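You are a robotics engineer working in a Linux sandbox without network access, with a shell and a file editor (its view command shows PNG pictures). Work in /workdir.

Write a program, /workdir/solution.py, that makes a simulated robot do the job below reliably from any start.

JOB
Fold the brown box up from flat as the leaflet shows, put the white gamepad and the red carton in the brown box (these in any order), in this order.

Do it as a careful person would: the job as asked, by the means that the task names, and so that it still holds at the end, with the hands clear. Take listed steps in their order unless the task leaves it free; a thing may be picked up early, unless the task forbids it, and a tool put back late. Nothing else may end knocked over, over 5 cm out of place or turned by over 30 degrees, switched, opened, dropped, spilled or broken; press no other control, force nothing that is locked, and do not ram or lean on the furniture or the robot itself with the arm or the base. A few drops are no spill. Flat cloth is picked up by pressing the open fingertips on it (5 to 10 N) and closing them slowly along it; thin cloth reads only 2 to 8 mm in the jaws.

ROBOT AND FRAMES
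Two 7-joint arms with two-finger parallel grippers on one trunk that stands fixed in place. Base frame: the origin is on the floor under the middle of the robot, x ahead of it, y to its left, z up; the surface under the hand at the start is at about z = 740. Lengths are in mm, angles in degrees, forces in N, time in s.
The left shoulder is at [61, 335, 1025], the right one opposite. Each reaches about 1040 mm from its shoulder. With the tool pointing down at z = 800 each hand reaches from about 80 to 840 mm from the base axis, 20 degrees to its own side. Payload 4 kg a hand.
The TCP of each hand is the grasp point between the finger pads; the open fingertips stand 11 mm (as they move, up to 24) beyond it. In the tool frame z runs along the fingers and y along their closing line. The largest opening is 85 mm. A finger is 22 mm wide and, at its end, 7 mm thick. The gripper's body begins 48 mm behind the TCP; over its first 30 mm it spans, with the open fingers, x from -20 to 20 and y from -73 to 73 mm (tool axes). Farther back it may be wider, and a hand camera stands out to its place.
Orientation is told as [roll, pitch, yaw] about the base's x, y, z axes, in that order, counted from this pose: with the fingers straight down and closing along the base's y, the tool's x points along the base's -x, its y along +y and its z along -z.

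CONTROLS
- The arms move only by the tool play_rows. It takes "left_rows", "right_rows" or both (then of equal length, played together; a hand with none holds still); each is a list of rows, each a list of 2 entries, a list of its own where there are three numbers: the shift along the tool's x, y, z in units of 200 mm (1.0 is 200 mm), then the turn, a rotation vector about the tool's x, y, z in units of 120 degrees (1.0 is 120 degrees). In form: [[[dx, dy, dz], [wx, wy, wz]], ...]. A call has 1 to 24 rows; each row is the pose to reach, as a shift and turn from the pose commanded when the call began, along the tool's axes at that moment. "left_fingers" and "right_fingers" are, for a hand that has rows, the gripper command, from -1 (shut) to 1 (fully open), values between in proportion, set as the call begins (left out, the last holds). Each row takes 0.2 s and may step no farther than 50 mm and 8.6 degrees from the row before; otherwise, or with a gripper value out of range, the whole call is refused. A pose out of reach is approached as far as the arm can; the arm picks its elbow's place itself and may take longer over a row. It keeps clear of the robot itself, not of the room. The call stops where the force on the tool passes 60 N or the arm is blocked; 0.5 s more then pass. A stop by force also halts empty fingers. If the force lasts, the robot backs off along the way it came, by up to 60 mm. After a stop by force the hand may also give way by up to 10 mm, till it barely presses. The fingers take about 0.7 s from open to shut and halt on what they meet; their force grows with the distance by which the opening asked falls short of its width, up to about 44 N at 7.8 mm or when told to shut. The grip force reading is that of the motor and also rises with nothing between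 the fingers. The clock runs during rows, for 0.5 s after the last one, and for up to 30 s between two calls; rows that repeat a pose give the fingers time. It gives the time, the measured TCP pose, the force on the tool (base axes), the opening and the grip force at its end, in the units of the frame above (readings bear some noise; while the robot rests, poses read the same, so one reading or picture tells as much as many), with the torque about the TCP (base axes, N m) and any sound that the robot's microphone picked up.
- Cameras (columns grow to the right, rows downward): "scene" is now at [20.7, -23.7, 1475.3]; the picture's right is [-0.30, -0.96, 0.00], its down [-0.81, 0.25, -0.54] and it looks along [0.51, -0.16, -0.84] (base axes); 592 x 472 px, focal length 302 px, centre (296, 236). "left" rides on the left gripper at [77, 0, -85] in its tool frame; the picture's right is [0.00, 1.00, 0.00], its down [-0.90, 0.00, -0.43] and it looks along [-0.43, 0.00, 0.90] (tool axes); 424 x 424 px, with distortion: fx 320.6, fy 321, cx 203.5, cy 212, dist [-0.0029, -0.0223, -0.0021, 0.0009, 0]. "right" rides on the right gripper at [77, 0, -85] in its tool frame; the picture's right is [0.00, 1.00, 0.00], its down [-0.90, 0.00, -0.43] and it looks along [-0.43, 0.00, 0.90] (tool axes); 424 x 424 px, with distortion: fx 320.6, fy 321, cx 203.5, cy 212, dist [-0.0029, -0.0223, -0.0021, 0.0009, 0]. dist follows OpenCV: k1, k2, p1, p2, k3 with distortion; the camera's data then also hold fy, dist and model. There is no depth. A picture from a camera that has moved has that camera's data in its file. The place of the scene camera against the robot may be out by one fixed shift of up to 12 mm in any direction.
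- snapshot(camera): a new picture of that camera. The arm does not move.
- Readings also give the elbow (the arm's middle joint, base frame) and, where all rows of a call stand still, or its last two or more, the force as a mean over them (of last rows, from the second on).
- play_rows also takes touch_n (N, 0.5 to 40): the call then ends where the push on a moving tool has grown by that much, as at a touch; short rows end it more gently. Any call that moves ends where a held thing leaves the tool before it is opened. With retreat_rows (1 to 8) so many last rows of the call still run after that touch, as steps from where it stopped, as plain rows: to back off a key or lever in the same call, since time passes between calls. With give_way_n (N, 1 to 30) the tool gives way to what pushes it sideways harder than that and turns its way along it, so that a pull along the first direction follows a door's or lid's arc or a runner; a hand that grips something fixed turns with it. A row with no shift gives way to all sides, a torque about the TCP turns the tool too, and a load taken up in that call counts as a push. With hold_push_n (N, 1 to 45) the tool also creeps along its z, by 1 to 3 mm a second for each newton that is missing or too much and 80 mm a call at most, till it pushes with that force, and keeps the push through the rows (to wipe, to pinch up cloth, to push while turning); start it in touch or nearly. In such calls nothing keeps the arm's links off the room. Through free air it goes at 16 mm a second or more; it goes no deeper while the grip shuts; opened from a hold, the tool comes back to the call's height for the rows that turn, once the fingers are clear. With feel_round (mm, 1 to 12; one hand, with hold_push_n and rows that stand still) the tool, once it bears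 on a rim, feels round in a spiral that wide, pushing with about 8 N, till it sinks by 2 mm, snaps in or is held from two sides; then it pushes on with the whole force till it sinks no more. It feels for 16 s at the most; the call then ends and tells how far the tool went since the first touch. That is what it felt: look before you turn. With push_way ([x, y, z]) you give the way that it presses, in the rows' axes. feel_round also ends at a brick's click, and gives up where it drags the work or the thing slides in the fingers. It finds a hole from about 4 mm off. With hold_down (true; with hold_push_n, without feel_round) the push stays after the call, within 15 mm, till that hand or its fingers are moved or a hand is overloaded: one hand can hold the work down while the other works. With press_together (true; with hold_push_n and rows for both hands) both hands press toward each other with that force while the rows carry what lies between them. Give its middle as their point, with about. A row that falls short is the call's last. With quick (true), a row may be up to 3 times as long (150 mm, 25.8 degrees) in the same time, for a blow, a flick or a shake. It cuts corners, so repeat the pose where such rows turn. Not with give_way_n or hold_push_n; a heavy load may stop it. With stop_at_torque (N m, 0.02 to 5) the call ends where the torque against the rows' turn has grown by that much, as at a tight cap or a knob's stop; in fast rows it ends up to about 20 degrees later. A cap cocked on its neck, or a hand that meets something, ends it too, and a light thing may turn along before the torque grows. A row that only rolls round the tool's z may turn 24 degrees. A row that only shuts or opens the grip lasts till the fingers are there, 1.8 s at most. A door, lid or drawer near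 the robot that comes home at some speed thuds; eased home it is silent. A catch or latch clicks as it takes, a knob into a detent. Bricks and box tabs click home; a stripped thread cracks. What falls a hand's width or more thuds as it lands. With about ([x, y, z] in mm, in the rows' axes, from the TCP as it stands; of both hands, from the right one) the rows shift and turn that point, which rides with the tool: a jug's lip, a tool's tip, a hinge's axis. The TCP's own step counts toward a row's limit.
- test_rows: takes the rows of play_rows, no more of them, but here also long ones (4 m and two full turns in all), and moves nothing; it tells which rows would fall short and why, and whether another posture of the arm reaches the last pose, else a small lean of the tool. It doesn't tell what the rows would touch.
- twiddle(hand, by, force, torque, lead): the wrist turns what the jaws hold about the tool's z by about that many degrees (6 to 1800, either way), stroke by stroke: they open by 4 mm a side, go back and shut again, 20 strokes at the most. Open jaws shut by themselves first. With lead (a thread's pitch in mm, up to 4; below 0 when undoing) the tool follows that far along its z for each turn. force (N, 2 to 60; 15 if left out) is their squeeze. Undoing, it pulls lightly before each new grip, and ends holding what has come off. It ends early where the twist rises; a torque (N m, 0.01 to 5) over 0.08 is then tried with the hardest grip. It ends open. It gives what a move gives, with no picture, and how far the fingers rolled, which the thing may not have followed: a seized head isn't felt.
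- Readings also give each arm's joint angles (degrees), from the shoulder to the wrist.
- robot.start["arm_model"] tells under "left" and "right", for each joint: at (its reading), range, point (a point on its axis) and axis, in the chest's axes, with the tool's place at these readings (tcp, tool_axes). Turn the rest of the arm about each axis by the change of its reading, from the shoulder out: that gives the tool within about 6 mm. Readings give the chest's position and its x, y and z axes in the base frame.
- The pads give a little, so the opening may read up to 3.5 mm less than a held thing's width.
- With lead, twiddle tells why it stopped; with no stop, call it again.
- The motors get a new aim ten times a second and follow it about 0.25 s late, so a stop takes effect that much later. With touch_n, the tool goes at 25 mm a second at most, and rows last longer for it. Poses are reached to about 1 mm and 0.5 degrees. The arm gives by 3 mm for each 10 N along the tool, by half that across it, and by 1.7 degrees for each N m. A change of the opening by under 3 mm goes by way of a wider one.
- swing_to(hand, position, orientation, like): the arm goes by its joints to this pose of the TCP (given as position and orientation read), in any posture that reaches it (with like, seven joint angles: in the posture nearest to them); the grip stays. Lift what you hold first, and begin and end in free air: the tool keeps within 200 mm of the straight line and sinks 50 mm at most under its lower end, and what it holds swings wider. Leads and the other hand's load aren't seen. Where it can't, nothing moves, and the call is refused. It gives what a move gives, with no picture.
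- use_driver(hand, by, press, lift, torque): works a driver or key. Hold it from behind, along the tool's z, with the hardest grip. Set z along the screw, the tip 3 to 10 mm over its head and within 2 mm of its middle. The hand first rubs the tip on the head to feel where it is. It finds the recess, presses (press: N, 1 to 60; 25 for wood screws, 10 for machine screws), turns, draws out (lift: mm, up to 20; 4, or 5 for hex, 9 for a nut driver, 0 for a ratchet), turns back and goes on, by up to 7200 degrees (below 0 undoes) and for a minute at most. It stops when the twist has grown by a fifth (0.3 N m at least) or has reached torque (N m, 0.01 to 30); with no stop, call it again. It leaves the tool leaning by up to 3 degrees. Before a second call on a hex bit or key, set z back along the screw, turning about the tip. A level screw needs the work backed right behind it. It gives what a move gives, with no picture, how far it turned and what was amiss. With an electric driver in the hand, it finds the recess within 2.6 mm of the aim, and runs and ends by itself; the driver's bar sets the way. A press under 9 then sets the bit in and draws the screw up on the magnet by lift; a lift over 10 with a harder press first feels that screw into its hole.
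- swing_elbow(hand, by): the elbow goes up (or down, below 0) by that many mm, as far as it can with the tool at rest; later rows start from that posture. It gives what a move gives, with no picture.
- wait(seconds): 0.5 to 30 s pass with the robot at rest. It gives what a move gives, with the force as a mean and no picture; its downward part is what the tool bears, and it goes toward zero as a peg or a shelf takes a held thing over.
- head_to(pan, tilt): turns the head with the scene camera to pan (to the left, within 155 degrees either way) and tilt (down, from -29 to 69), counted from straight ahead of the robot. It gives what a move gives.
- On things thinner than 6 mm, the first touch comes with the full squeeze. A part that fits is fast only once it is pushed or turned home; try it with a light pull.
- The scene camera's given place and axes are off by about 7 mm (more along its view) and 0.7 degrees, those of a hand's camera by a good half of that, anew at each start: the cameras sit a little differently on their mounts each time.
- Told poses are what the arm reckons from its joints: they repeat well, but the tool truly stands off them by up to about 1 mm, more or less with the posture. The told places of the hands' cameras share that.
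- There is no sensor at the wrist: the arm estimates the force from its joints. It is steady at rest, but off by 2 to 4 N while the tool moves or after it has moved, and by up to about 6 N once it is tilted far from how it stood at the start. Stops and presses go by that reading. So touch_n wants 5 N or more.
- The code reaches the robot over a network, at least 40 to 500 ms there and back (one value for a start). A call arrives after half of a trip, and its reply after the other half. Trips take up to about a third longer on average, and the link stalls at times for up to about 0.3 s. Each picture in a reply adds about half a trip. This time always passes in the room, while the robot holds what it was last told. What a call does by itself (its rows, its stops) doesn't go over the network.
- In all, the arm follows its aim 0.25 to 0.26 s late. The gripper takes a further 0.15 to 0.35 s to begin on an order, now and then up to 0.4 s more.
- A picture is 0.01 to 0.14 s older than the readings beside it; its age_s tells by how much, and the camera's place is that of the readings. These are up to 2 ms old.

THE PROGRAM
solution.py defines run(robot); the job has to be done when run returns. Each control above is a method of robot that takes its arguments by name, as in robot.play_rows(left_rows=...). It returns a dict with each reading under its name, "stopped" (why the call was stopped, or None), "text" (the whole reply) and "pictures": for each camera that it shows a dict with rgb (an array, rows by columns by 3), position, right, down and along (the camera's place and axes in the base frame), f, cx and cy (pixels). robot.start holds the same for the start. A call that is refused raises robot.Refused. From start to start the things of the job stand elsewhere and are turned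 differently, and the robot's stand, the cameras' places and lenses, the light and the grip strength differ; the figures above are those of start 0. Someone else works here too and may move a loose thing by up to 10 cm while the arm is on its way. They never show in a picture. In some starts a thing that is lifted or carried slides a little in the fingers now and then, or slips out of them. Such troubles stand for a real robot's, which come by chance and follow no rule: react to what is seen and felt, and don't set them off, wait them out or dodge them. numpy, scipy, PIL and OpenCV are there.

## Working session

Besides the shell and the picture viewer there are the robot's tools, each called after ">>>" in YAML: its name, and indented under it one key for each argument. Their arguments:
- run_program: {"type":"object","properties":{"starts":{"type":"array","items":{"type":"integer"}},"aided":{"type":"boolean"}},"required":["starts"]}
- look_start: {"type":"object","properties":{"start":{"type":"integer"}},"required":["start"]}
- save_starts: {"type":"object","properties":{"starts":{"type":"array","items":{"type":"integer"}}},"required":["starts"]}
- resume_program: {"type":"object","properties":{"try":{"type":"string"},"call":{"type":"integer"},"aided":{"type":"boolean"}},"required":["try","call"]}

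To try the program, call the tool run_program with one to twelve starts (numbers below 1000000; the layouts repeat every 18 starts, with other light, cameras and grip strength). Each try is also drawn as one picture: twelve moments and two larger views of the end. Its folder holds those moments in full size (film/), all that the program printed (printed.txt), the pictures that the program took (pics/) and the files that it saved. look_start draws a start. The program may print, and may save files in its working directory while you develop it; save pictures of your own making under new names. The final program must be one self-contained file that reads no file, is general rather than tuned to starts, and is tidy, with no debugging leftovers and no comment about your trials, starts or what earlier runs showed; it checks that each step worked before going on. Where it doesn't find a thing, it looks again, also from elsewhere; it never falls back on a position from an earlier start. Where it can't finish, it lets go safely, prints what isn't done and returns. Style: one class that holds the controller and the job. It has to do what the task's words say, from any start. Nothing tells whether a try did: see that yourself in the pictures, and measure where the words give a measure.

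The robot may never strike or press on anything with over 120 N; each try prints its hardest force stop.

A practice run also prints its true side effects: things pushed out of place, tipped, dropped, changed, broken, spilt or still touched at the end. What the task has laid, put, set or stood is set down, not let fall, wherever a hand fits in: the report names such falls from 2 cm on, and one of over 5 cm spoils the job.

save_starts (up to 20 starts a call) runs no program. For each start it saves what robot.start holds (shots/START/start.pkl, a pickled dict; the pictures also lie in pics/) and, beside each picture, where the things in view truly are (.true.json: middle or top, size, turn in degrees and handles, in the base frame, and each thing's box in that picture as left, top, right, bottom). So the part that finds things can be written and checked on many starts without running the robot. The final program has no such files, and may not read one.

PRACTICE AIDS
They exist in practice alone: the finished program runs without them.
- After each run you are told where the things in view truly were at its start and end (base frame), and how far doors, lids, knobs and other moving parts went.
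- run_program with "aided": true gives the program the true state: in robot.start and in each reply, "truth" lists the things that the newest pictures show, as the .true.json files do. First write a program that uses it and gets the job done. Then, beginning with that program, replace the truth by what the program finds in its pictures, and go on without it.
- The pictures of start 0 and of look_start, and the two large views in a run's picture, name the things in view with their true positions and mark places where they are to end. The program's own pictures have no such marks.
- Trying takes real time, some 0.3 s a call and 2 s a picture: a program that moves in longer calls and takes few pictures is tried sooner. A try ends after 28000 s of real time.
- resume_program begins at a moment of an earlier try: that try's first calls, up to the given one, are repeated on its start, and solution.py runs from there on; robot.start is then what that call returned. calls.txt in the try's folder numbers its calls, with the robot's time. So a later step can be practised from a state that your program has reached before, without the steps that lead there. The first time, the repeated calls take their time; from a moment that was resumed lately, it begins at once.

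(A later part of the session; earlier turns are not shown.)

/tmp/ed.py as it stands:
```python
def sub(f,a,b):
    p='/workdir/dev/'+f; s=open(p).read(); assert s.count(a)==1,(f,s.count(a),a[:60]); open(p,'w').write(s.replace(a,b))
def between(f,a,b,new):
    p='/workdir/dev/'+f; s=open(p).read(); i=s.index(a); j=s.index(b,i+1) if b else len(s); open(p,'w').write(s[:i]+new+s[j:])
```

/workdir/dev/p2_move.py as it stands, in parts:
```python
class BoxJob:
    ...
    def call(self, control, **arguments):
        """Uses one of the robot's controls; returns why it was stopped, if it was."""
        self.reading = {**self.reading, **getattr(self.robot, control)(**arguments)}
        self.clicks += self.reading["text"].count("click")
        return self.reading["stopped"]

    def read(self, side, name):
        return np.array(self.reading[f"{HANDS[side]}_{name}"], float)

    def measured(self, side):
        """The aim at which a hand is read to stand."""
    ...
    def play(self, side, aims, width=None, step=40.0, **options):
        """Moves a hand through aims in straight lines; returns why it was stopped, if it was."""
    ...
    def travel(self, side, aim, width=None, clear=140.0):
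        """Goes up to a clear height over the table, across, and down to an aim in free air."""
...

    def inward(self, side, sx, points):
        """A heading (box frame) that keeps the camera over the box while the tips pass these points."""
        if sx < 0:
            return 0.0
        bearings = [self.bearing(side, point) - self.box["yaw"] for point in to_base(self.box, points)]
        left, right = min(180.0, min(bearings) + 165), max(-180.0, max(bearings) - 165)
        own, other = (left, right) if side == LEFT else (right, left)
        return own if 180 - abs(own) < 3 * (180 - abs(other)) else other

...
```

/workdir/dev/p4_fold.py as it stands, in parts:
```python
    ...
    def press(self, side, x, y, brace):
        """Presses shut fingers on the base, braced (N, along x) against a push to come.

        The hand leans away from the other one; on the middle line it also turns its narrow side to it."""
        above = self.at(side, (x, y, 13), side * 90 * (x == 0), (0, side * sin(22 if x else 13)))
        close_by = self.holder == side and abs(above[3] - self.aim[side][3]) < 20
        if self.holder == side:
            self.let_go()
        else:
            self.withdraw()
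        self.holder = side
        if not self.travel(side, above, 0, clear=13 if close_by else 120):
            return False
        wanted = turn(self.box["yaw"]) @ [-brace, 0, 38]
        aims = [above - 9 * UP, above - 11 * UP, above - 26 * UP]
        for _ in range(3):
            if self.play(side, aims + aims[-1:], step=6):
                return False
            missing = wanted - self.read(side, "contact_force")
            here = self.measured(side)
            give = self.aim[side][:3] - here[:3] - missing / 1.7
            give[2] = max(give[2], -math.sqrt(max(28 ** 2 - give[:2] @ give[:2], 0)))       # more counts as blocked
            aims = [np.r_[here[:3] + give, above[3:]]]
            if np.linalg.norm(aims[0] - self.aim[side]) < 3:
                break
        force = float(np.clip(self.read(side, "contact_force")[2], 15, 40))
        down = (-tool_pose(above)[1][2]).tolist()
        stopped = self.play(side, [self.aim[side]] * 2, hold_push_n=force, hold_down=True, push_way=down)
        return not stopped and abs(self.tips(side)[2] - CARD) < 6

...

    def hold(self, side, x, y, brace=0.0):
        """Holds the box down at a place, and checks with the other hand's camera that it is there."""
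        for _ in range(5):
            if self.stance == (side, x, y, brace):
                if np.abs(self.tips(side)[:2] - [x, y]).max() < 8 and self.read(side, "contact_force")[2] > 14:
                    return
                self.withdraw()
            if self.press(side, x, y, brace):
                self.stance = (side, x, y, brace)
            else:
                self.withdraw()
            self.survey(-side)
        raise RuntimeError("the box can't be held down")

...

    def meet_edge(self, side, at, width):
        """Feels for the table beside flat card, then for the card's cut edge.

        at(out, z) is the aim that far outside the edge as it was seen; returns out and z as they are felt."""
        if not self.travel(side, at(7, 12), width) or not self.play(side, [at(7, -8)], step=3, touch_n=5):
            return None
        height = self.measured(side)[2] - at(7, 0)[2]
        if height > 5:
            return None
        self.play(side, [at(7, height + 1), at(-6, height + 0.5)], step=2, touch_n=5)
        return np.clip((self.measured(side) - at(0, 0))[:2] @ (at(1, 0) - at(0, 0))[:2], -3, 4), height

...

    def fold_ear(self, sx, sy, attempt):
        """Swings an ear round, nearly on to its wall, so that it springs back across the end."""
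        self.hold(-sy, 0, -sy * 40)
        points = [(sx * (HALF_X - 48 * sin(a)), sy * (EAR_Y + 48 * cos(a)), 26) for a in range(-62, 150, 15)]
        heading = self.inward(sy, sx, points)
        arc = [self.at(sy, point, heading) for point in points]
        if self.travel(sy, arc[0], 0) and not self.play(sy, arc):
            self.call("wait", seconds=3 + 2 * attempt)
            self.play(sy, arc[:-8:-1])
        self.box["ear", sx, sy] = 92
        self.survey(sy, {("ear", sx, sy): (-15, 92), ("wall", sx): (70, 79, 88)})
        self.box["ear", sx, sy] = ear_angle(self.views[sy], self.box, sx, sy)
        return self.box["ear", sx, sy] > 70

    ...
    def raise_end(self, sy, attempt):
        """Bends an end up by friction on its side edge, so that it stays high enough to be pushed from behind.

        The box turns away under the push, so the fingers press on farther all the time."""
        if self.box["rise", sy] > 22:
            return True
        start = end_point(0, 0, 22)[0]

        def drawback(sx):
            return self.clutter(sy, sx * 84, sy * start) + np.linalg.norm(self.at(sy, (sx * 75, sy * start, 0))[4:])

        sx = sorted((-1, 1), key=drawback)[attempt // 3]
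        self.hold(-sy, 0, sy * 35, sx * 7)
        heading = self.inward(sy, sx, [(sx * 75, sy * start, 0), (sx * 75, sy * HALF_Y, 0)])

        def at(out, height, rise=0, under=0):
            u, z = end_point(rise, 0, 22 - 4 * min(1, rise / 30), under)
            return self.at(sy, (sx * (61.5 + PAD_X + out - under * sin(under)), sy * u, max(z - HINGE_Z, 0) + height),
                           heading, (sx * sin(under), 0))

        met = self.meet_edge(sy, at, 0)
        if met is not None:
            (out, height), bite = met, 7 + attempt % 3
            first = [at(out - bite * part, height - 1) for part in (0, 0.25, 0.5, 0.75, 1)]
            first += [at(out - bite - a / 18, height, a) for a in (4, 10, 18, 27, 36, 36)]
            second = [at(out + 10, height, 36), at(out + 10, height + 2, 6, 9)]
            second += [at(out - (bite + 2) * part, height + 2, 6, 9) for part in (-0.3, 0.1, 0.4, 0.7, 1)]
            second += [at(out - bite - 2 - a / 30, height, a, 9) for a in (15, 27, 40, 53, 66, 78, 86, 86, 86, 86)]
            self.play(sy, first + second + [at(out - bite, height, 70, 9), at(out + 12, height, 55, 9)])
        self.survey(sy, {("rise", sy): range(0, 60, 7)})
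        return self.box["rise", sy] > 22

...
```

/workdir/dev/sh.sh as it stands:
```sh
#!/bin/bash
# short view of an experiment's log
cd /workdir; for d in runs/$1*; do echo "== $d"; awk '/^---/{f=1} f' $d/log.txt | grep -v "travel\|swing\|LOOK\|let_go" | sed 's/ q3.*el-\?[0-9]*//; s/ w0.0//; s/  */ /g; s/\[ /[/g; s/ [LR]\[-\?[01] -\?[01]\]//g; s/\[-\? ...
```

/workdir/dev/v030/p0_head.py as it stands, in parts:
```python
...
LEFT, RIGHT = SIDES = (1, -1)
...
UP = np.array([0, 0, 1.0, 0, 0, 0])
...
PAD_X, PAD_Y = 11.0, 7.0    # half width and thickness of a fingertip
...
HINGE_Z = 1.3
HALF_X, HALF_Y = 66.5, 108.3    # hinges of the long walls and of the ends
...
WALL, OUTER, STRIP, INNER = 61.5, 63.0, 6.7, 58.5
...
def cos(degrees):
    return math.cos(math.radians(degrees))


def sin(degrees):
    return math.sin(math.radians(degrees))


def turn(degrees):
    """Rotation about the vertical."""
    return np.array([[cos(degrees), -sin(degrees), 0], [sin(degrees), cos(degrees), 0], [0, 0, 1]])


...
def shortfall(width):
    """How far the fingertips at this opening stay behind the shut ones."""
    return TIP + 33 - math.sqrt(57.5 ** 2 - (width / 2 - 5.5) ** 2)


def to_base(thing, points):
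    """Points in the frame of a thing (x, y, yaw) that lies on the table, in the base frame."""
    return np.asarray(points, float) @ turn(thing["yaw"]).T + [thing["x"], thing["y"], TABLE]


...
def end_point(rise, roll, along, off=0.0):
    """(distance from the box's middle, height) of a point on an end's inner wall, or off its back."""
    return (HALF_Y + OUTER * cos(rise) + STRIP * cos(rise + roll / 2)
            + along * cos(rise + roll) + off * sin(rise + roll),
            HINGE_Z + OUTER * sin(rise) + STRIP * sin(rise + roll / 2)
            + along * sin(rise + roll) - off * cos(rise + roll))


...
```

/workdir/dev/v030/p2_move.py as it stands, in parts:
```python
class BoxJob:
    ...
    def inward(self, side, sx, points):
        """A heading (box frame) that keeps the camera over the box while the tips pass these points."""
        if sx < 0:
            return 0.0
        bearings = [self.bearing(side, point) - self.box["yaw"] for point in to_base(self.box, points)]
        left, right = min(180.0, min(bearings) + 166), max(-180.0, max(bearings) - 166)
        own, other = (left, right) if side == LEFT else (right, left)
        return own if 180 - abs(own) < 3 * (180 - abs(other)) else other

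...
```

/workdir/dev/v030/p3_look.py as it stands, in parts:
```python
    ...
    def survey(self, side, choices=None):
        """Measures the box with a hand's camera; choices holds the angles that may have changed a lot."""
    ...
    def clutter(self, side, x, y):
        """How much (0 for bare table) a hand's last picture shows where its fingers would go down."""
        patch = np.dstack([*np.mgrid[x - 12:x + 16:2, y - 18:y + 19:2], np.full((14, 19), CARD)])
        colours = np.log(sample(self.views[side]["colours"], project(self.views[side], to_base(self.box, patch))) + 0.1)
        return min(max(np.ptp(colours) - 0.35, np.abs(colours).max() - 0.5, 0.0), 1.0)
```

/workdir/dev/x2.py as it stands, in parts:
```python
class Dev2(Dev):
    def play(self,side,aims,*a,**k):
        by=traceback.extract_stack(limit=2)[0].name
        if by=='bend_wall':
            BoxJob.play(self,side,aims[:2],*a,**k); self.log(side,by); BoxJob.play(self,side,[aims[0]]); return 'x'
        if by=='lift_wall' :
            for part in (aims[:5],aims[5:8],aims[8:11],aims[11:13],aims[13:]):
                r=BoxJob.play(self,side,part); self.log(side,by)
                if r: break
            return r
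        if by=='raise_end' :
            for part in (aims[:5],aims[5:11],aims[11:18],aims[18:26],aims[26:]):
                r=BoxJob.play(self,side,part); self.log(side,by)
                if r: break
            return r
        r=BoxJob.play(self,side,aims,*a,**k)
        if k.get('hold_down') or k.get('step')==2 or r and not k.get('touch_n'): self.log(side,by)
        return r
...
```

```bash
cd /workdir; cat > /tmp/e3.py <<'EOF'
exec(open('/workdir/dev/ed.py').read())
F='p4_fold.py'
sub('p2_move.py','min(bearings) + 165), max(-180.0, max(bearings) - 165)','min(bearings) + 166), max(-180.0, max(bearings) - 166)')
sub('p2_move.py','''    def inward(self''','''    def pushing(self, side, aim, force):
        """The aim at which a hand, held at the given one, pushes with a force (box frame): the arm is springy."""
        span = np.linalg.norm(aim[:2] - self.shoulder[side][:2]) / 1000
        softness = np.array([[1.25 - 0.93 * span, 0, 0.45 * span], [0, 1.67 * span, 0], [0.45 * span, 0, 1.18 * span]])
        bearing = self.bearing(side, aim)
        return aim + np.r_[turn(bearing) @ softness @ turn(self.box["yaw"] - bearing) @ force, 0, 0, 0]

    def inward(self''')
between(F,'        wanted = turn(self.box["yaw"]) @','        force = float(np.clip(','''        touch, way = above - 9 * UP, np.array([brace / 5, 0, -1])
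        force = min(38, 31 / np.linalg.norm(self.pushing(side, touch, way) - touch))    # a greater lag counts as blocked
        if self.play(side, [touch] + [self.pushing(side, touch, force * way)] * 3, step=5):
            return False
''')
sub(F,'braced (N, along x) against a push to come.','braced against a push from the side given as brace, if any.')
sub(F,'def hold(self, side, x, y, brace=0.0)','def hold(self, side, x, y, brace=0)')
between(F,'    def meet_edge(','    def fold_ear(','''    def lift_edge(self, side, at, width, push, poses):
        """Feels for the table beside flat card and for its cut edge, pushes on that and takes it along by friction.

        at(out, z, *pose) is the aim that far outside and above the edge. Returns out and z as they were felt."""
        if not self.travel(side, at(7, 12), width) or not self.play(side, [at(7, -8)], step=3, touch_n=5):
            return None
        z = self.measured(side)[2] - at(7, 0)[2]
        if z > 6:
            return None
        self.play(side, [at(7, z + 1)] * 2 + [at(-6, z + 0.8)], step=2, touch_n=5)
        out = np.clip((self.measured(side) - at(0, 0))[:2] @ (at(1, 0) - at(0, 0))[:2], -3, 4) - 1.5
        path = [self.pushing(side, at(out, z - 0.5), (part * push, 0, 0)) for part in (0, 0.25, 0.5, 0.75, 1)]
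        path += [self.pushing(side, at(out, z, *pose), (push, 0, 2)) for pose in poses]
        return None if self.play(side, path) else (out, z)

    def lift_near_wall(self, side, y, push):
        """Lifts the near wall until it leans on the fingers; tells whether the hand got there.

        A push that keeps this edge on a fingertip would shove the box away. So one finger lifts it only a little
        while the other stays down; then the hand swivels, and that one takes the edge over, higher on its flank."""
        width, half = 30, 22

        def at(out, z, angle=0, swivel=7, lower=-1.5):
            x = HALF_X + WALL * cos(angle) + out + PAD_X + half * sin(abs(swivel))
            return self.at(side, (-x, y, z + WALL * sin(angle) - lower / 2 - shortfall(width)), side * swivel,
                           (0, side * lower / half / 2))

        handover = [(3, 7, 0), (7, 7, 5), (10, 7, 9), (10, 0, 9), (10, -7, 9)]
        return self.lift_edge(side, at, width, push, handover + [(a, -7, 9) for a in (10, 17, 26, 36, 48, 60)])

    def lift_far_wall(self, side, y, heading, push):
        """Lifts the far wall and lets it sink back, so that it stays a little raised; tells whether the hand did."""
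        def at(out, z, angle=0):
            return self.at(side, (HALF_X + (WALL + out) * cos(angle) + PAD_X, y, z + (WALL - 9) * sin(angle)), heading)

        return (self.lift_edge(side, at, 0, -push, [(a,) for a in (8, 18, 28, 38, 50)])
                and not self.play(side, [at(7, 45), at(7, 20), at(7, 5)]))

    def bend_wall(self, sx, side, y, attempt):
        """Raises a long wall and holds it far over, so that it springs back upright."""
        heading = self.inward(side, sx, [(sx * 150, y, 0), (sx * 20, y + side * 40, 0)])

        def at(x, z, aside=0):
            return self.at(side, (sx * x, y + side * aside, z), heading)

        up = [self.pushing(side, at(HALF_X + PAD_X + 60 * cos(a), 57 * sin(a) - 11, a * a / 200),
                           (-sx * 9 * cos(a), 0, 2)) for a in (16, 22, 30, 42, 56, 70)]
        over = [at(HALF_X + PAD_X + 48 * cos(a) + HINGE_Z * sin(a), HINGE_Z + 48 * sin(a) - HINGE_Z * cos(a), 40)
                for a in (85, 100, 115, 130, 145, 157)]
        if self.box["wall", sx] > 20:
            ready = self.travel(side, at(146, 5), 0)
        elif sx > 0:
            ready = self.lift_far_wall(side, y, heading, 15 + attempt)
        else:
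            ready, up = self.lift_near_wall(side, y, 9 + attempt), up[-1:]
        if ready and not self.play(side, up + over, 0, step=15):
            self.call("wait", seconds=10)
            self.play(side, over[::-1] + [at(97, 44, 25), at(110, 38, 15)], step=20)

    def fold_wall(self, sx, attempt):
        def drawback(site):
            side, y = site
            stretch = np.linalg.norm(to_base(self.box, (sx * 140, y, 0))[:2] - self.shoulder[side][:2])
            return 3 * self.clutter(side, sx * 146, y) + abs(stretch - 450) / 400 + abs(side * y - 25) / 200

        side, y = sorted(((side, side * y) for side in SIDES for y in (0, 25, 50)), key=drawback)[attempt // 3]
        self.hold(-side, -sx * 35, y - side * 47, sx)
        self.bend_wall(sx, side, y, attempt)
        self.box.update({("wall", sx): 88, ("ear", sx, LEFT): -15, ("ear", sx, RIGHT): -15})
        self.survey(side, {("wall", sx): (0, 30, 55, 65, 75, 82, 88, 96), ("ear", sx, side): (0, -15)})
        return self.box["wall", sx] > 76

''')
sub(F,'self.hold(-sy, 0, sy * 35, sx * 7)','self.hold(-sy, 0, sy * 35, sx)')
between(F,'        def at(out, height, rise=0','        self.survey(sy, {("rise", sy): range(0, 60','''        def at(out, z, rise=0, under=0):
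            u, height = end_point(rise, 0, 30 - 4 * min(1, rise / 30), under)
            x = 61.2 + PAD_X + out - rise / 30 - under / 4
            return self.at(sy, (sx * x, sy * u, z + max(height - HINGE_Z, under / 4)), heading, (sx * sin(under), 0))

        push = -sx * (9 + attempt % 3)
        felt = self.lift_edge(sy, at, 0, push, [(a,) for a in (4, 10, 18, 27, 36, 36)])
        if felt:
            out, z = felt
            lower_hold = [at(out + 12, z, 36), at(out + 14, z, 6, 9)]
            lower_hold += [self.pushing(sy, at(out, z, 6, 9), (part * push, 0, 0)) for part in (-0.4, 0, 0.35, 0.7, 1)]
            lift = [self.pushing(sy, at(out, z, a, 9), (push, 0, 2)) for a in (15, 27, 40, 53, 66, 78, 86, 86, 86, 86, 70)]
            self.play(sy, lower_hold + lift + [at(out, z, 55, 9), at(out + 16, z, 55, 9)])
''')
sub(F,'start = end_point(0, 0, 22)[0]','start = end_point(0, 0, 30)[0]')
sub('x2.py',"by=='lift_wall' :","by=='lift_edge' and not k:")
sub('x2.py',"aims[11:13],aims[13:]):","aims[11:13],aims[13:]) if len(aims)>11 else (aims[:5],aims[5:]):")
sub('x2.py',"(aims[:5],aims[5:11],aims[11:18],aims[18:26],aims[26:])","(aims[:7],aims[7:15],aims[15:])")
EOF
python3 /tmp/e3.py; dev/mk.sh < dev/run_fold.py; python3 dev/mock.py 9 5; dev/mk.sh < dev/x2.py
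```

```text
9 False {} 138 51 -318 Not done: the brown box is not folded up; the white gamepad is not in 
5 False {} 135 51 -386 Not done: the brown box is not folded up; the white gamepad is not in 
```

>>> run_program:
  starts: [45,41,40,47]
  aided: true

```text
start 45: the program ran to its end; ended at 237 s after 97 calls; force stops 0; side effects: return box is still touched; picture: runs/035_start45/film.png
truly, at the start (base frame, mm): brown box middle [637.0, -93.0, 741.0], turned 108.0 degrees; white gamepad middle [572.0, -384.0, 752.0], turned -7.0 degrees; brown box inside top [633.0, -94.0, 743.0], turned 108.0 degrees; red carton middle [711.0, -428.0, 755.0], turned -27.0 degrees; brown box right back ear middle [504.0, 6.0, 741.0], turned to 0.0 degrees (shut 90.0, open 0.0); brown box left back ear middle [585.0, -251.0, 741.0], turned to 0.0 degrees (shut 90.0, open 0.0); brown box right inner wall middle [574.0, 106.0, 741.0], turned to 0.0 degrees (shut 90.0, open 0.0); brown box right wall top middle [585.0, 74.0, 741.0], turned to 0.0 degrees (shut 90.0, open 0.0); brown box right outer wall middle [595.0, 40.0, 741.0], turned to 0.0 degrees (shut 90.0, open 0.0); brown box back wall middle [544.0, -123.0, 741.0], turned to 0.0 degrees (shut 90.0, open 0.0); red tube cap middle [505.0, 241.0, 750.0], turned 90.0 degrees; brown box left inner wall middle [700.0, -293.0, 741.0], turned to 0.0 degrees (shut 90.0, open 0.0); brown box left wall top middle [690.0, -260.0, 741.0], turned to 0.0 degrees (shut 90.0, open 0.0); brown box left outer wall middle [679.0, -227.0, 741.0], turned to 0.0 degrees (shut 90.0, open 0.0); swab tube middle [505.0, 304.0, 780.0], turned -90.0 degrees; brown box right front ear middle [689.0, 64.0,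 741.0], turned to 0.0 degrees (shut 90.0, open 0.0)
truly, at the end (base frame, mm): brown box middle [635.0, -94.0, 741.0], turned 108.0 degrees; white gamepad middle [572.0, -384.0, 752.0], turned -7.0 degrees; brown box inside top [632.0, -95.0, 743.0], turned 108.0 degrees; red carton middle [711.0, -428.0, 755.0], turned -27.0 degrees; brown box back wall middle [542.0, -124.0, 742.0], turned to 0.2 degrees (shut 90.0, open 0.0); brown box right outer wall middle [595.0, 33.0, 762.0], turned to 39.3 degrees (shut 90.0, open 0.0); brown box right back ear middle [502.0, 5.0, 742.0], turned to 0.2 degrees (shut 90.0, open 0.0); brown box right wall top middle [586.0, 58.0, 784.0], turned to 1.0 degrees (shut 90.0, open 0.0); brown box front wall middle [729.0, -64.0, 741.0], turned to -0.0 degrees (shut 90.0, open 0.0); brown box right inner wall middle [579.0, 83.0, 806.0], turned to 1.0 degrees (shut 90.0, open 0.0); brown box left outer wall middle [676.0, -221.0, 761.0], turned to 38.7 degrees (shut 90.0, open 0.0); brown box right front ear middle [686.0, 64.0, 742.0], turned to 0.4 degrees (shut 90.0, open 0.0); brown box left back ear middle [584.0, -252.0, 742.0], turned to 0.1 degrees (shut 90.0, open 0.0); brown box left wall top middle [684.0, -246.0, 783.0], turned to 1.1 degrees (shut 90.0, open 0.0); brown box left inner wall middle [692.0, -271.0, 806.0], turned to 1.1 degrees (shut 90.0, open 0.0); brown box left front ear middle [769.0, -193.0, 742.0], turned to 0.1 degrees (shut 90.0, open 0.0)
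truly, parts that move: brown box right back ear turns from 90 (shut) to 0 (open) degrees: 0 at the start, 0 to 0.2 on the way, 0.2 at the end; brown box left back ear turns from 90 (shut) to 0 (open) degrees: 0 at the start, 0 to 0.1 on the way, 0.1 at the end; brown box right inner wall turns from 90 (shut) to 0 (open) degrees: 0 at the start, 0 to 2.1 on the way, 1 at the end; brown box right wall top turns from 90 (shut) to 0 (open) degrees: 0 at the start, -0.1 to 3.1 on the way, 1 at the end; brown box right outer wall turns from 90 (shut) to 0 (open) degrees: 0 at the start, 0 to 85.3 on the way, 39.3 at the end; brown box back wall turns from 90 (shut) to 0 (open) degrees: 0 at the start, 0 to 0.2 on the way, 0.2 at the end; brown box left inner wall turns from 90 (shut) to 0 (open) degrees: 0 at the start, 0 to 3.2 on the way, 1.1 at the end; brown box left wall top turns from 90 (shut) to 0 (open) degrees: 0 at the start, -0.1 to 4.4 on the way, 1.1 at the end

start 41: the program ran to its end; ended at 237 s after 104 calls; force stops 2, the hardest at 60 N; side effects: none; picture: runs/035_start41/film.png
truly, at the start (base frame, mm): brown box middle [398.0, -155.0, 741.0], turned 75.0 degrees; white gamepad middle [537.0, -368.0, 752.0], turned -12.0 degrees; brown box inside top [394.0, -154.0, 743.0], turned 75.0 degrees; red carton middle [562.0, -180.0, 755.0], turned -9.0 degrees; brown box right back ear middle [339.0, -1.0, 741.0], turned to 0.0 degrees (shut 90.0, open 0.0); brown box right outer wall middle [434.0, -20.0, 741.0], turned to 0.0 degrees (shut 90.0, open 0.0); brown box right wall top middle [442.0, 14.0, 741.0], turned to 0.0 degrees (shut 90.0, open 0.0); brown box right inner wall middle [451.0, 47.0, 741.0], turned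 to 0.0 degrees (shut 90.0, open 0.0); brown box back wall middle [303.0, -131.0, 741.0], turned to 0.0 degrees (shut 90.0, open 0.0); brown box right front ear middle [526.0, -50.0, 741.0], turned to 0.0 degrees (shut 90.0, open 0.0); brown box left wall top middle [354.0, -325.0, 741.0], turned to 0.0 degrees (shut 90.0, open 0.0); brown box left inner wall middle [345.0, -358.0, 741.0], turned to 0.0 degrees (shut 90.0, open 0.0); brown box left outer wall middle [363.0, -291.0, 741.0], turned to 0.0 degrees (shut 90.0, open 0.0); brown box left back ear middle [270.0, -261.0, 741.0], turned to 0.0 degrees (shut 90.0, open 0.0); brown box front wall middle [493.0, -180.0, 741.0], turned to 0.0 degrees (shut 90.0, open 0.0); brown box left front ear middle [458.0, -310.0, 741.0], turned to 0.0 degrees (shut 90.0, open 0.0)
truly, at the end (base frame, mm): brown box middle [388.0, -152.0, 741.0], turned 73.0 degrees; white gamepad middle [537.0, -368.0, 752.0], turned -12.0 degrees; brown box inside top [384.0, -151.0, 743.0], turned 73.0 degrees; red carton middle [562.0, -180.0, 755.0], turned -10.0 degrees; brown box right inner wall middle [445.0, 28.0, 801.0], turned to 0.9 degrees (shut 90.0, open 0.0); brown box left inner wall middle [331.0, -332.0, 802.0], turned to 1.0 degrees (shut 90.0, open 0.0); brown box right wall top middle [437.0, 2.0, 781.0], turned to 0.8 degrees (shut 90.0, open 0.0); brown box left wall top middle [339.0, -307.0, 781.0], turned to 0.9 degrees (shut 90.0, open 0.0); brown box right outer wall middle [428.0, -25.0, 760.0], turned to 35.9 degrees (shut 90.0, open 0.0); brown box left outer wall middle [348.0, -280.0, 760.0], turned to 36.4 degrees (shut 90.0, open 0.0); brown box left back ear middle [255.0, -252.0, 742.0], turned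 to 0.0 degrees (shut 90.0, open 0.0); brown box right back ear middle [336.0, 5.0, 742.0], turned to 0.0 degrees (shut 90.0, open 0.0); brown box back wall middle [294.0, -123.0, 742.0], turned to 0.2 degrees (shut 90.0, open 0.0); brown box right front ear middle [521.0, -53.0, 742.0], turned to 0.0 degrees (shut 90.0, open 0.0); brown box left front ear middle [440.0, -310.0, 742.0], turned to 0.3 degrees (shut 90.0, open 0.0); brown box front wall middle [482.0, -182.0, 742.0], turned to 0.3 degrees (shut 90.0, open 0.0)
truly, parts that move: brown box right back ear turns from 90 (shut) to 0 (open) degrees: 0 at the start, 0 to 0 on the way, 0 at the end; brown box right outer wall turns from 90 (shut) to 0 (open) degrees: 0 at the start, 0 to 84.6 on the way, 35.9 at the end; brown box right wall top turns from 90 (shut) to 0 (open) degrees: 0 at the start, 0 to 3.3 on the way, 0.8 at the end; brown box right inner wall turns from 90 (shut) to 0 (open) degrees: 0 at the start, 0 to 2 on the way, 0.9 at the end; brown box back wall turns from 90 (shut) to 0 (open) degrees: 0 at the start, 0 to 0.2 on the way, 0.2 at the end; brown box right front ear turns from 90 (shut) to 0 (open) degrees: 0 at the start, 0 to 0 on the way, 0 at the end; brown box left wall top turns from 90 (shut) to 0 (open) degrees: 0 at the start, 0 to 5.1 on the way, 0.9 at the end; brown box left inner wall turns from 90 (shut) to 0 (open) degrees: 0 at the start, 0 to 3.6 on the way, 1 at the end

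start 40: the program ran to its end; ended at 204 s after 87 calls; force stops 1, the hardest at 60 N; side effects: return box is still touched; picture: runs/035_start40/film.png
truly, at the start (base frame, mm): brown box middle [626.0, 16.0, 741.0], turned 81.0 degrees; white gamepad middle [725.0, -367.0, 752.0], turned 55.0 degrees; brown box inside top [622.0, 17.0, 743.0], turned 81.0 degrees; red carton middle [562.0, -405.0, 755.0], turned -145.0 degrees; brown box back wall middle [529.0, 31.0, 741.0], turned to 0.0 degrees (shut 90.0, open 0.0); brown box right back ear middle [551.0, 164.0, 741.0], turned to 0.0 degrees (shut 90.0, open 0.0); brown box right outer wall middle [647.0, 155.0, 741.0], turned to 0.0 degrees (shut 90.0, open 0.0); brown box left back ear middle [509.0, -102.0, 741.0], turned to 0.0 degrees (shut 90.0, open 0.0); brown box right wall top middle [652.0, 189.0, 741.0], turned to 0.0 degrees (shut 90.0, open 0.0); red tube cap middle [605.0, 291.0, 750.0], turned 90.0 degrees; brown box right inner wall middle [658.0, 223.0, 741.0], turned to 0.0 degrees (shut 90.0, open 0.0); brown box left inner wall middle [594.0, -190.0, 741.0], turned to 0.0 degrees (shut 90.0, open 0.0); swab tube middle [605.0, 354.0, 780.0], turned -90.0 degrees; brown box left wall top middle [599.0, -156.0, 741.0], turned to 0.0 degrees (shut 90.0, open 0.0); brown box left outer wall middle [604.0, -122.0, 741.0], turned to 0.0 degrees (shut 90.0, open 0.0); brown box front wall middle [723.0, 1.0, 741.0], turned to 0.0 degrees (shut 90.0, open 0.0)
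truly, at the end (base frame, mm): brown box middle [626.0, 16.0, 741.0], turned 78.0 degrees; white gamepad middle [725.0, -367.0, 752.0], turned 55.0 degrees; brown box inside top [622.0, 17.0, 743.0], turned 78.0 degrees; red carton middle [562.0, -405.0, 755.0], turned -145.0 degrees; brown box back wall middle [530.0, 37.0, 742.0], turned to 0.2 degrees (shut 90.0, open 0.0); brown box right outer wall middle [654.0, 146.0, 761.0], turned to 37.9 degrees (shut 90.0, open 0.0); brown box right back ear middle [559.0, 168.0, 742.0], turned to 0.1 degrees (shut 90.0, open 0.0); brown box right wall top middle [659.0, 173.0, 782.0], turned to 1.0 degrees (shut 90.0, open 0.0); brown box front wall middle [720.0, -4.0, 752.0], turned to 20.1 degrees (shut 90.0, open 0.0); brown box right inner wall middle [665.0, 199.0, 804.0], turned to 1.1 degrees (shut 90.0, open 0.0); brown box right front ear middle [747.0, 128.0, 751.0], turned to -1.2 degrees (shut 90.0, open 0.0); brown box left outer wall middle [596.0, -121.0, 742.0], turned to 0.2 degrees (shut 90.0, open 0.0); brown box left back ear middle [503.0, -95.0, 742.0], turned to 0.0 degrees (shut 90.0, open 0.0); brown box left wall top middle [589.0, -155.0, 742.0], turned to 0.0 degrees (shut 90.0, open 0.0); brown box left front ear middle [690.0, -136.0, 752.0], turned to 0.2 degrees (shut 90.0, open 0.0); red tube cap middle [605.0, 291.0, 750.0], turned 90.0 degrees
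truly, parts that move: brown box back wall turns from 90 (shut) to 0 (open) degrees: 0 at the start, 0 to 0.2 on the way, 0.2 at the end; brown box right back ear turns from 90 (shut) to 0 (open) degrees: 0 at the start, 0 to 0.1 on the way, 0.1 at the end; brown box right outer wall turns from 90 (shut) to 0 (open) degrees: 0 at the start, 0 to 84.8 on the way, 37.9 at the end; brown box left back ear turns from 90 (shut) to 0 (open) degrees: 0 at the start, 0 to 0 on the way, 0 at the end; brown box right wall top turns from 90 (shut) to 0 (open) degrees: 0 at the start, -0.1 to 3.2 on the way, 1 at the end; brown box right inner wall turns from 90 (shut) to 0 (open) degrees: 0 at the start, 0 to 2.1 on the way, 1.1 at the end; brown box left inner wall turns from 90 (shut) to 0 (open) degrees: 0 at the start, -0.4 to 0 on the way, -0.3 at the end; brown box left wall top turns from 90 (shut) to 0 (open) degrees: 0 at the start, 0 to 0 on the way, 0 at the end

start 47: the program ran to its end; ended at 244 s after 96 calls; force stops 0; side effects: return box is still touched; picture: runs/035_start47/film.png
truly, at the start (base frame, mm): brown box middle [614.0, -88.0, 741.0], turned -100.0 degrees; white gamepad middle [493.0, -480.0, 752.0], turned 165.0 degrees; brown box inside top [618.0, -89.0, 743.0], turned -100.0 degrees; red carton middle [623.0, -443.0, 755.0], turned -127.0 degrees; pocket spray middle [455.0, 443.0, 783.0], turned -90.0 degrees; dusting brush middle [455.0, 380.0, 777.0], turned -90.0 degrees; brown box right inner wall middle [576.0, -294.0, 741.0], turned to 0.0 degrees (shut 90.0, open 0.0); brown box right wall top middle [582.0, -260.0, 741.0], turned to 0.0 degrees (shut 90.0, open 0.0); blue spray cap middle [455.0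, 317.0, 753.0], turned 90.0 degrees; brown box right front ear middle [495.0, -203.0, 741.0], turned to 0.0 degrees (shut 90.0, open 0.0); brown box right outer wall middle [589.0, -226.0, 741.0], turned to 0.0 degrees (shut 90.0, open 0.0); swab tube middle [455.0, 254.0, 780.0], turned -90.0 degrees; black tray middle [620.0, 325.0, 754.0], turned -90.0 degrees; brown box right back ear middle [685.0, -238.0, 741.0], turned to 0.0 degrees (shut 90.0, open 0.0)
truly, at the end (base frame, mm): brown box middle [611.0, -88.0, 741.0], turned -101.0 degrees; white gamepad middle [493.0, -480.0, 752.0], turned 165.0 degrees; brown box inside top [615.0, -88.0, 743.0], turned -101.0 degrees; red carton middle [623.0, -443.0, 755.0], turned -127.0 degrees; brown box front wall middle [515.0, -69.0, 742.0], turned to 0.1 degrees (shut 90.0, open 0.0); brown box left outer wall middle [637.0, 43.0, 761.0], turned to 39.1 degrees (shut 90.0, open 0.0); brown box left front ear middle [543.0, 63.0, 742.0], turned to 0.3 degrees (shut 90.0, open 0.0); brown box left wall top middle [642.0, 69.0, 784.0], turned to 1.0 degrees (shut 90.0, open 0.0); brown box back wall middle [706.0, -106.0, 753.0], turned to 20.4 degrees (shut 90.0, open 0.0); brown box left inner wall middle [647.0, 95.0, 806.0], turned to 1.1 degrees (shut 90.0, open 0.0); brown box left back ear middle [731.0, 26.0, 752.0], turned to -0.8 degrees (shut 90.0, open 0.0); brown box right outer wall middle [586.0, -218.0, 762.0], turned to 39.7 degrees (shut 90.0, open 0.0); brown box right front ear middle [490.0, -201.0, 742.0], turned to 0.1 degrees (shut 90.0, open 0.0); brown box right wall top middle [581.0, -244.0, 784.0], turned to 1.1 degrees (shut 90.0, open 0.0); brown box right inner wall middle [576.0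, -269.0, 807.0], turned to 1.2 degrees (shut 90.0, open 0.0); brown box right back ear middle [679.0, -238.0, 752.0], turned to -0.8 degrees (shut 90.0, open 0.0)
truly, parts that move: brown box right inner wall turns from 90 (shut) to 0 (open) degrees: 0 at the start, 0 to 2.5 on the way, 1.2 at the end; brown box right wall top turns from 90 (shut) to 0 (open) degrees: 0 at the start, -0.2 to 3.6 on the way, 1.1 at the end; brown box right front ear turns from 90 (shut) to 0 (open) degrees: 0 at the start, 0 to 0.1 on the way, 0.1 at the end; brown box right outer wall turns from 90 (shut) to 0 (open) degrees: 0 at the start, 0 to 84.6 on the way, 39.7 at the end; brown box right back ear turns from 90 (shut) to 0 (open) degrees: 0 at the start, -0.8 to 0 on the way, -0.8 at the end; brown box left front ear turns from 90 (shut) to 0 (open) degrees: 0 at the start, 0 to 0.3 on the way, 0.3 at the end; brown box left inner wall turns from 90 (shut) to 0 (open) degrees: 0 at the start, 0 to 2 on the way, 1.1 at the end; brown box left wall top turns from 90 (shut) to 0 (open) degrees: 0 at the start, 0 to 3 on the way, 1 at the end
```

```bash
cd /workdir; dev/sh.sh 035 | sed 's/ F0 N0//; s/ [LR]\[3[0-9] 1 1\]//g; s/ w[23][0-9.]*//'
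```

```text
== runs/035_start40
---
50 press r [-0.6 34.9 4. ] e30.8 F[4.5 -0. 31.9] [1.7 0.7 -0.2]
60 lift_edge l [-72.4 208.5 -1.1] e0.0 F[-0.8 -0.3 1.6] [1.9 0. -0.2]
62 lift_edge l [-68.5 208.9 -0.4] e4.5 F[-7.6 1.3 0. ] [1.9 0. -1.2]
64 lift_edge l [-67.3 187.1 56.8] e5.3 F[-9.7 3.1 -0.2] L[36 3 2] [1.9 0. -1.2]
66 raise_end l [-64.7 207.7 2.4] e3.1 F[-3.8 -1.1 0.7] L[10 1 1] [1.9 0. -1.2]
68 raise_end l [-63.5 124.4 93.7] e6.0 F[-9.1 1.1 -2.2] L[85 3 2] [1.9 0. -1.2]
70 raise_end l [-82.1 170.7 72.5] e1.0 F[1.2 -0.9 0. ] L[40 1 1] [1.9 0. -1.2]
93 press l [0.3 -35.3 3.5] e28.1 F[-4.7 -0.8 33.1] L[40 1 1] [2. 0.8 0.4]
116 lift_edge r [74.8 -207.4 0.9] e0.0 F[2.2 -0.2 -0.6] L[40 1 1] R[1 0 0] [2.6 1.9 0.2]
118 lift_edge r [73.1 -208. -0.6] e7.2 F[10.1 0.8 1.9] [2.6 1.9 -0.8]
119 lift_edge r [71.4 -208.8 -0.4] e0.0 F[1.3 0.2 0.2] [2.4 2.9 -0.8] !stopped in row 2 (left hand): the force on the tool passed its 
147 press l [34.7 22.3 1.9] e29.0 F[10.2 -1.6 28.2] [1.3 2.6 0.4]
166 press l [-34.7 23. 1.8] e23.7 F[-3.8 1.2 32.5] [1.9 2.5 0.3]
185 lift_edge r [142. -24. 1.7] e0.0 F[3.4 1.6 0.2] [2.2 1.3 0.3]
187 lift_edge r [141.4 -26.2 0.8] e14.9 F[18.1 0.4 1.3] [1.2 1.1 -0.7]
188 lift_edge r [118.8 -27.1 47.8] e17.0 F[15. -4.6 7. ] F49 N0 [0.2 0.9 -0.7]
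191 bend_wall r [133. -26.3 13.8] e7.3 F[8.2 0.2 2. ] F31 N0 [0.2 0.9 -0.7]
== runs/035_start41
---
46 press r [0. 35.1 4. ] e22.9 F[5.7 2.5 39.8] [0.5 0.4 -0.2]
56 lift_edge l [-72.8 208. 0.7] e0.0 F[-1.3 -0.1 -1.2] [1.3 -2. -0.2]
58 lift_edge l [-72.2 207.9 -0.2] e8.5 F[-12.6 0.9 3.7] [1.3 -2. -0.2]
60 lift_edge l [-69.6 187.9 55.7] e8.3 F[-11.2 3.7 -0.7] L[34 3 2] [1.3 -2. -1.2]
62 raise_end l [-66.9 207.1 1.5] e6.0 F[-8.5 -0.3 -1.3] L[9 0 1] [1.3 -2. -1.2]
64 raise_end l [-64.4 124.9 93.2] e7.1 F[-9.3 1.2 -3.4] L[85 3 2] [1.3 -2. -1.2]
66 raise_end l [-82.3 170.9 72.6] e1.0 F[-0.8 -1.6 -1.4] L[40 1 1] [1.3 -2. -1.2]
86 press l [0.3 -35.3 4.4] e27.8 F[-9. 0.5 36.9] L[40 1 1] [1.1 -0.8 0.2]
110 lift_edge r [74.7 -208.2 0.9] e0.0 F[0.6 -2.4 1.5] L[40 1 1] [2.4 1.1 -0.1]
111 lift_edge r [71.8 -208.6 -0.3] e7.0 F[10.2 -3.2 4.9] [3. 2.3 -1.1]
113 lift_edge r [70.3 -187.8 56.8] e6.4 F[11.5 -7.4 1.9] R[30 5 4] [3. 2.3 -1.1]
115 raise_end r [68.7 -207.2 1.5] e6.2 F[11.8 -0.1 1.1] R[7 0 0] [3. 2.3 -1.1]
118 raise_end r [64.7 -125.7 93.5] e4.3 F[6.3 -0.3 -1.7] R[84 4 3] [3.3 1.4 -2.1]
119 raise_end r [84.5 -169.9 72.6] e1.0 F[1.1 -1.2 0.9] [3.3 1.4 -2.1]
153 press r [31.7 -23.2 4.5] e0.0 F[1.1 2.5 6.2] w5.6 [-1.7 -0.3 0.3] !the right upper arm leant on something, up to 44 N !s
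174 press r [34.4 -26.4 3. ] e0.0 F[2.3 -1.5 8.8] [0.6 -1. 0.5] !the right upper arm leant on something, up to 63 N !stopped
193 press r [31. -24.7 4.1] e0.0 F[1.9 0.1 2.8] [-2. 0.4 0.3] !the right upper arm leant on something, up to 65 N !stopped i
212 press r [27.3 -18.1 3. ] e0.0 F[0.6 -0. 11.4] [-2.1 1.2 1.3] !the right upper arm leant on something, up to 101 N !stopp
229 press r [31.9 -24.2 3.6] e0.0 F[0.4 0.4 5.3] [-0.8 -1.2 0.7] !the right upper arm leant on something, up to 54 N !stoppe
 POSTURE [51.1 -10.4 11.3 132.1 24.9 49.9 -72.5] [-5.7 0.2 -4.6 -0.2 -1.5 -0.6 2.1]
Traceback (most recent call last):
 File "solution.py", line 1116, in run
 for sx in (-1,1): e.fold_wall(sx,0)
 ~~~~~~~~~~~^^^^^^
 File "solution.py", line 712, in fold_wall
 self.hold(-side, -sx * 35, y - side * 47, sx)
 ~~~~~~~~~^^^^^^^^^^^^^^^^^^^^^^^^^^^^^^^^^^^^
 File "solution.py", line 642, in hold
 raise RuntimeError("the box can't be held down")
RuntimeError: the box can't be held down
== runs/035_start45
---
59 press r [0. 34.7 4.1] e31.1 F[4.5 1.9 35.5] [0.2 2. 0.1]
71 lift_edge l [-71. 209. -0.2] e0.0 F[-2.2 -0.7 0.9] [0.5 -0.3 0. ]
73 lift_edge l [-67.4 208.5 -0.1] e5.3 F[-8.9 1. 1.9] [0.2 -1.2 -1. ]
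75 lift_edge l [-66.7 187.3 57.8] e6.3 F[-10.2 2. 0.9] L[36 2 1] [1.2 -1.5 -2. ]
78 raise_end l [-63.6 207.4 3.1] e4.0 F[-5. -0.6 1.1] L[11 1 1] [1.2 -1.5 -2. ]
80 raise_end l [-63.3 125.6 93.8] e8.0 F[-7.1 1. -2.7] L[85 3 2] [1.2 -1.5 -2. ]
83 raise_end l [-81. 170.2 73. ] e0.5 F[0.7 -0.8 0.7] L[41 1 1] [1.2 -1.5 -2. ]
112 press l [0.1 -34.9 4.6] e31.6 F[6.1 0.6 28.6] L[41 1 1] [0.3 -0.2 -0.6]
127 lift_edge r [-74.5 -208.4 0.3] e0.0 F[0.8 0.8 -1.6] L[41 1 1] [0.3 2.9 -0.6]
129 lift_edge r [-70.8 -209.5 0. ] e5.1 F[-5.5 1.3 0.8] L[40 1 1] [-0.7 3.1 0.4]
131 lift_edge r [-65.8 -186.1 59.5] e1.4 F[0. 2.9 -2.1] L[40 1 1] R[7 0 1] [-0.7 3.1 1.4]
134 raise_end r [-68. -207.8 3.2] e4.2 F[-7.6 1.8 0.4] L[40 1 1] R[8 0 1] [-0.7 3.1 1.4]
136 raise_end r [-65.5 -124.9 95.5] e5.5 F[-5.6 1.2 -3.4] L[40 1 1] R[83 4 3] [0.3 2.9 1.4]
138 raise_end r [-85.4 -170.3 72.7] e0.6 F[1.1 1.7 0.9] L[40 1 1] R[40 1 1] [0.3 2.9 1.4]
160 press l [35.2 22.1 2.9] e30.0 F[6.2 0.2 27.5] [0.3 2.6 -0.6]
172 lift_edge r [-142.1 -25. 1.4] e0.0 F[-1.8 2.7 1. ] [0.8 2.5 -0.6]
174 lift_edge r [-141.1 -24.5 1.6] e7.8 F[-12.2 2.4 6.5] [0.8 2.5 -0.6]
176 lift_edge r [-131.6 -26. 7.6] e1.4 F[-0.2 2.4 0.4] [0.8 2.5 -0.6]
178 lift_edge r [-131.3 -26.1 7.5] e1.6 F[-0.9 1.9 -0.6] [0.8 2.5 -0.6]
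179 lift_edge r [-126.1 -25.6 24.2] e1.1 F[1.6 1.4 -1.9] [0.8 2.5 -0.6]
181 lift_edge r [-102.3 -25.6 51.2] e0.6 F[-1.3 3.8 -0.6] [0.8 2.5 -0.6]
183 bend_wall r [-83.2 -65.9 48.9] e0.9 F[-1.2 2.7 0. ] [0.8 2.5 -0.6]
197 press l [-34.4 22.2 2.6] e29.6 F[-6.2 -0.8 32.9] [0.4 2.7 -0.7]
216 lift_edge r [142.8 -25.7 2.6] e0.0 F[3.1 1.1 0.5] [1.8 1.9 -0.7]
218 lift_edge r [142. -25.2 2.1] e11.1 F[16.7 -0.5 1.7] [1.8 1.9 -0.7]
220 lift_edge r [110.9 -24.3 37.4] e0.9 F[0.4 0.9 -0.1] F1 N0 [0.8 2.3 -0.7]
224 bend_wall r [129. -26.6 8.1] e1.4 F[0.3 2.8 -0.4] [0.8 2.3 -0.7]
== runs/035_start47
---
58 press r [0.3 34.9 4.5] e31.6 F[5.5 0.6 33.6] [-0.4 -0.3 0.6]
70 lift_edge l [-74.1 208.3 1.2] e0.0 F[0.5 0.6 -0.9] [-0.2 -1.4 0.6]
72 lift_edge l [-71.7 208.4 0.3] e6.0 F[-9.3 1. 1.5] [-0.2 -1.4 -0.4]
74 lift_edge l [-69.4 188.3 57.5] e6.1 F[-10. 3.6 -1.1] L[34 3 2] [-0.2 -1.4 -1.4]
77 raise_end l [-66.8 207.7 3. ] e3.7 F[-6. -0.4 -0.1] L[10 1 1] [-0.2 -1.4 -1.4]
80 raise_end l [-65.2 125.4 94.1] e6.6 F[-8.1 1. -3.5] L[84 3 2] [-0.2 -1.4 -1.4]
82 raise_end l [-83.5 170.5 73.2] e0.9 F[1.5 -0.1 -1.2] L[41 1 1] [-0.2 -1.4 -1.4]
111 press l [0.7 -34.7 5. ] e32.1 F[6.3 0.8 28.5] L[40 1 1] [-0.5 -1. 0. ]
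127 lift_edge r [-72.9 -208. 0.5] e0.0 F[0.8 1. -0.4] L[40 1 1] [0.1 1.1 -0. ]
129 lift_edge r [-68.6 -208.6 0.1] e4.8 F[-6.7 -0.8 0.1] L[40 1 1] [0.1 1.1 1. ]
131 lift_edge r [-68.4 -187.2 57.4] e6.4 F[-8.2 -2.3 -0.7] L[40 1 1] R[35 3 2] [0.1 1.1 1. ]
134 raise_end r [-65.3 -207. 2.7] e4.0 F[-5.1 1.4 1.1] L[40 1 1] R[10 1 1] [0.1 1.1 2. ]
136 raise_end r [-64.5 -125.1 94.6] e6.6 F[-6.6 -0.8 -1.9] L[40 1 1] R[85 4 2] [0.1 1.1 2. ]
139 raise_end r [-83.4 -170.5 73.3] e0.2 F[0.3 -0.4 -0.7] L[40 1 1] R[41 1 1] [0.1 1.1 2. ]
160 press l [35.2 22.3 3.5] e30.6 F[8.3 -1.8 25.3] L[40 1 1] R[41 1 1] [-0.7 0.2 0.4]
173 lift_edge r [-142.6 -25.5 1.7] e0.0 F[-1.2 0.4 2.8] L[40 1 1] R[41 1 1] [-0.3 0.2 0.4]
175 lift_edge r [-133.6 -24. 2.3] e1.7 F[-2.4 1.3 6.4] L[40 1 1] R[41 1 1] [-0.3 0.2 0.4]
176 lift_edge r [-133. -24.9 7. ] e1.0 F[-0.2 1. 1. ] L[40 1 1] R[41 1 1] [-0.3 0.2 0.4]
178 lift_edge r [-132. -25.3 6.9] e1.3 F[0.5 1.1 -0.6] L[40 1 1] R[41 1 1] [-0.3 0.2 0.4]
179 lift_edge r [-127.3 -24.9 23.5] e0.8 F[-0.3 1.7 -0.5] L[40 1 1] R[41 1 1] [-0.3 0.2 0.4]
181 lift_edge r [-103. -25.4 50.5] e0.5 F[0.2 0.7 -0.6] L[40 1 1] R[41 1 1] [-0.3 0.2 0.4]
183 bend_wall r [-83. -65.3 48.2] e0.9 F[0.5 0.6 0.4] L[40 1 1] R[41 1 1] [-0.3 0.2 0.4]
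198 press l [-34.8 21.7 3.3] e27.8 F[-4.9 -1.3 33.7] L[40 1 1] R[40 1 1] [-0.6 0.8 0.4]
221 lift_edge r [141.2 -24.9 1.1] e0.0 F[2.9 1.4 -0.1] L[40 1 1] R[40 1 1] [0.8 -0.3 0.4]
223 lift_edge r [140.4 -25.8 0.5] e13.3 F[17. -0.4 3.6] L[40 1 1] R[40 1 1] [-0.3 0.5 -0.6]
225 lift_edge r [118.5 -26.8 47.4] e16.0 F[14.9 -2.3 9.5] F48 N0 R[40 1 1] [-1.1 -0.7 -0.6]
228 bend_wall r [131.4 -24.4 12.7] e4.8 F[7.4 3.3 1.1] F30 N0 R[40 1 1] [-1.1 -0.7 -0.6]
```

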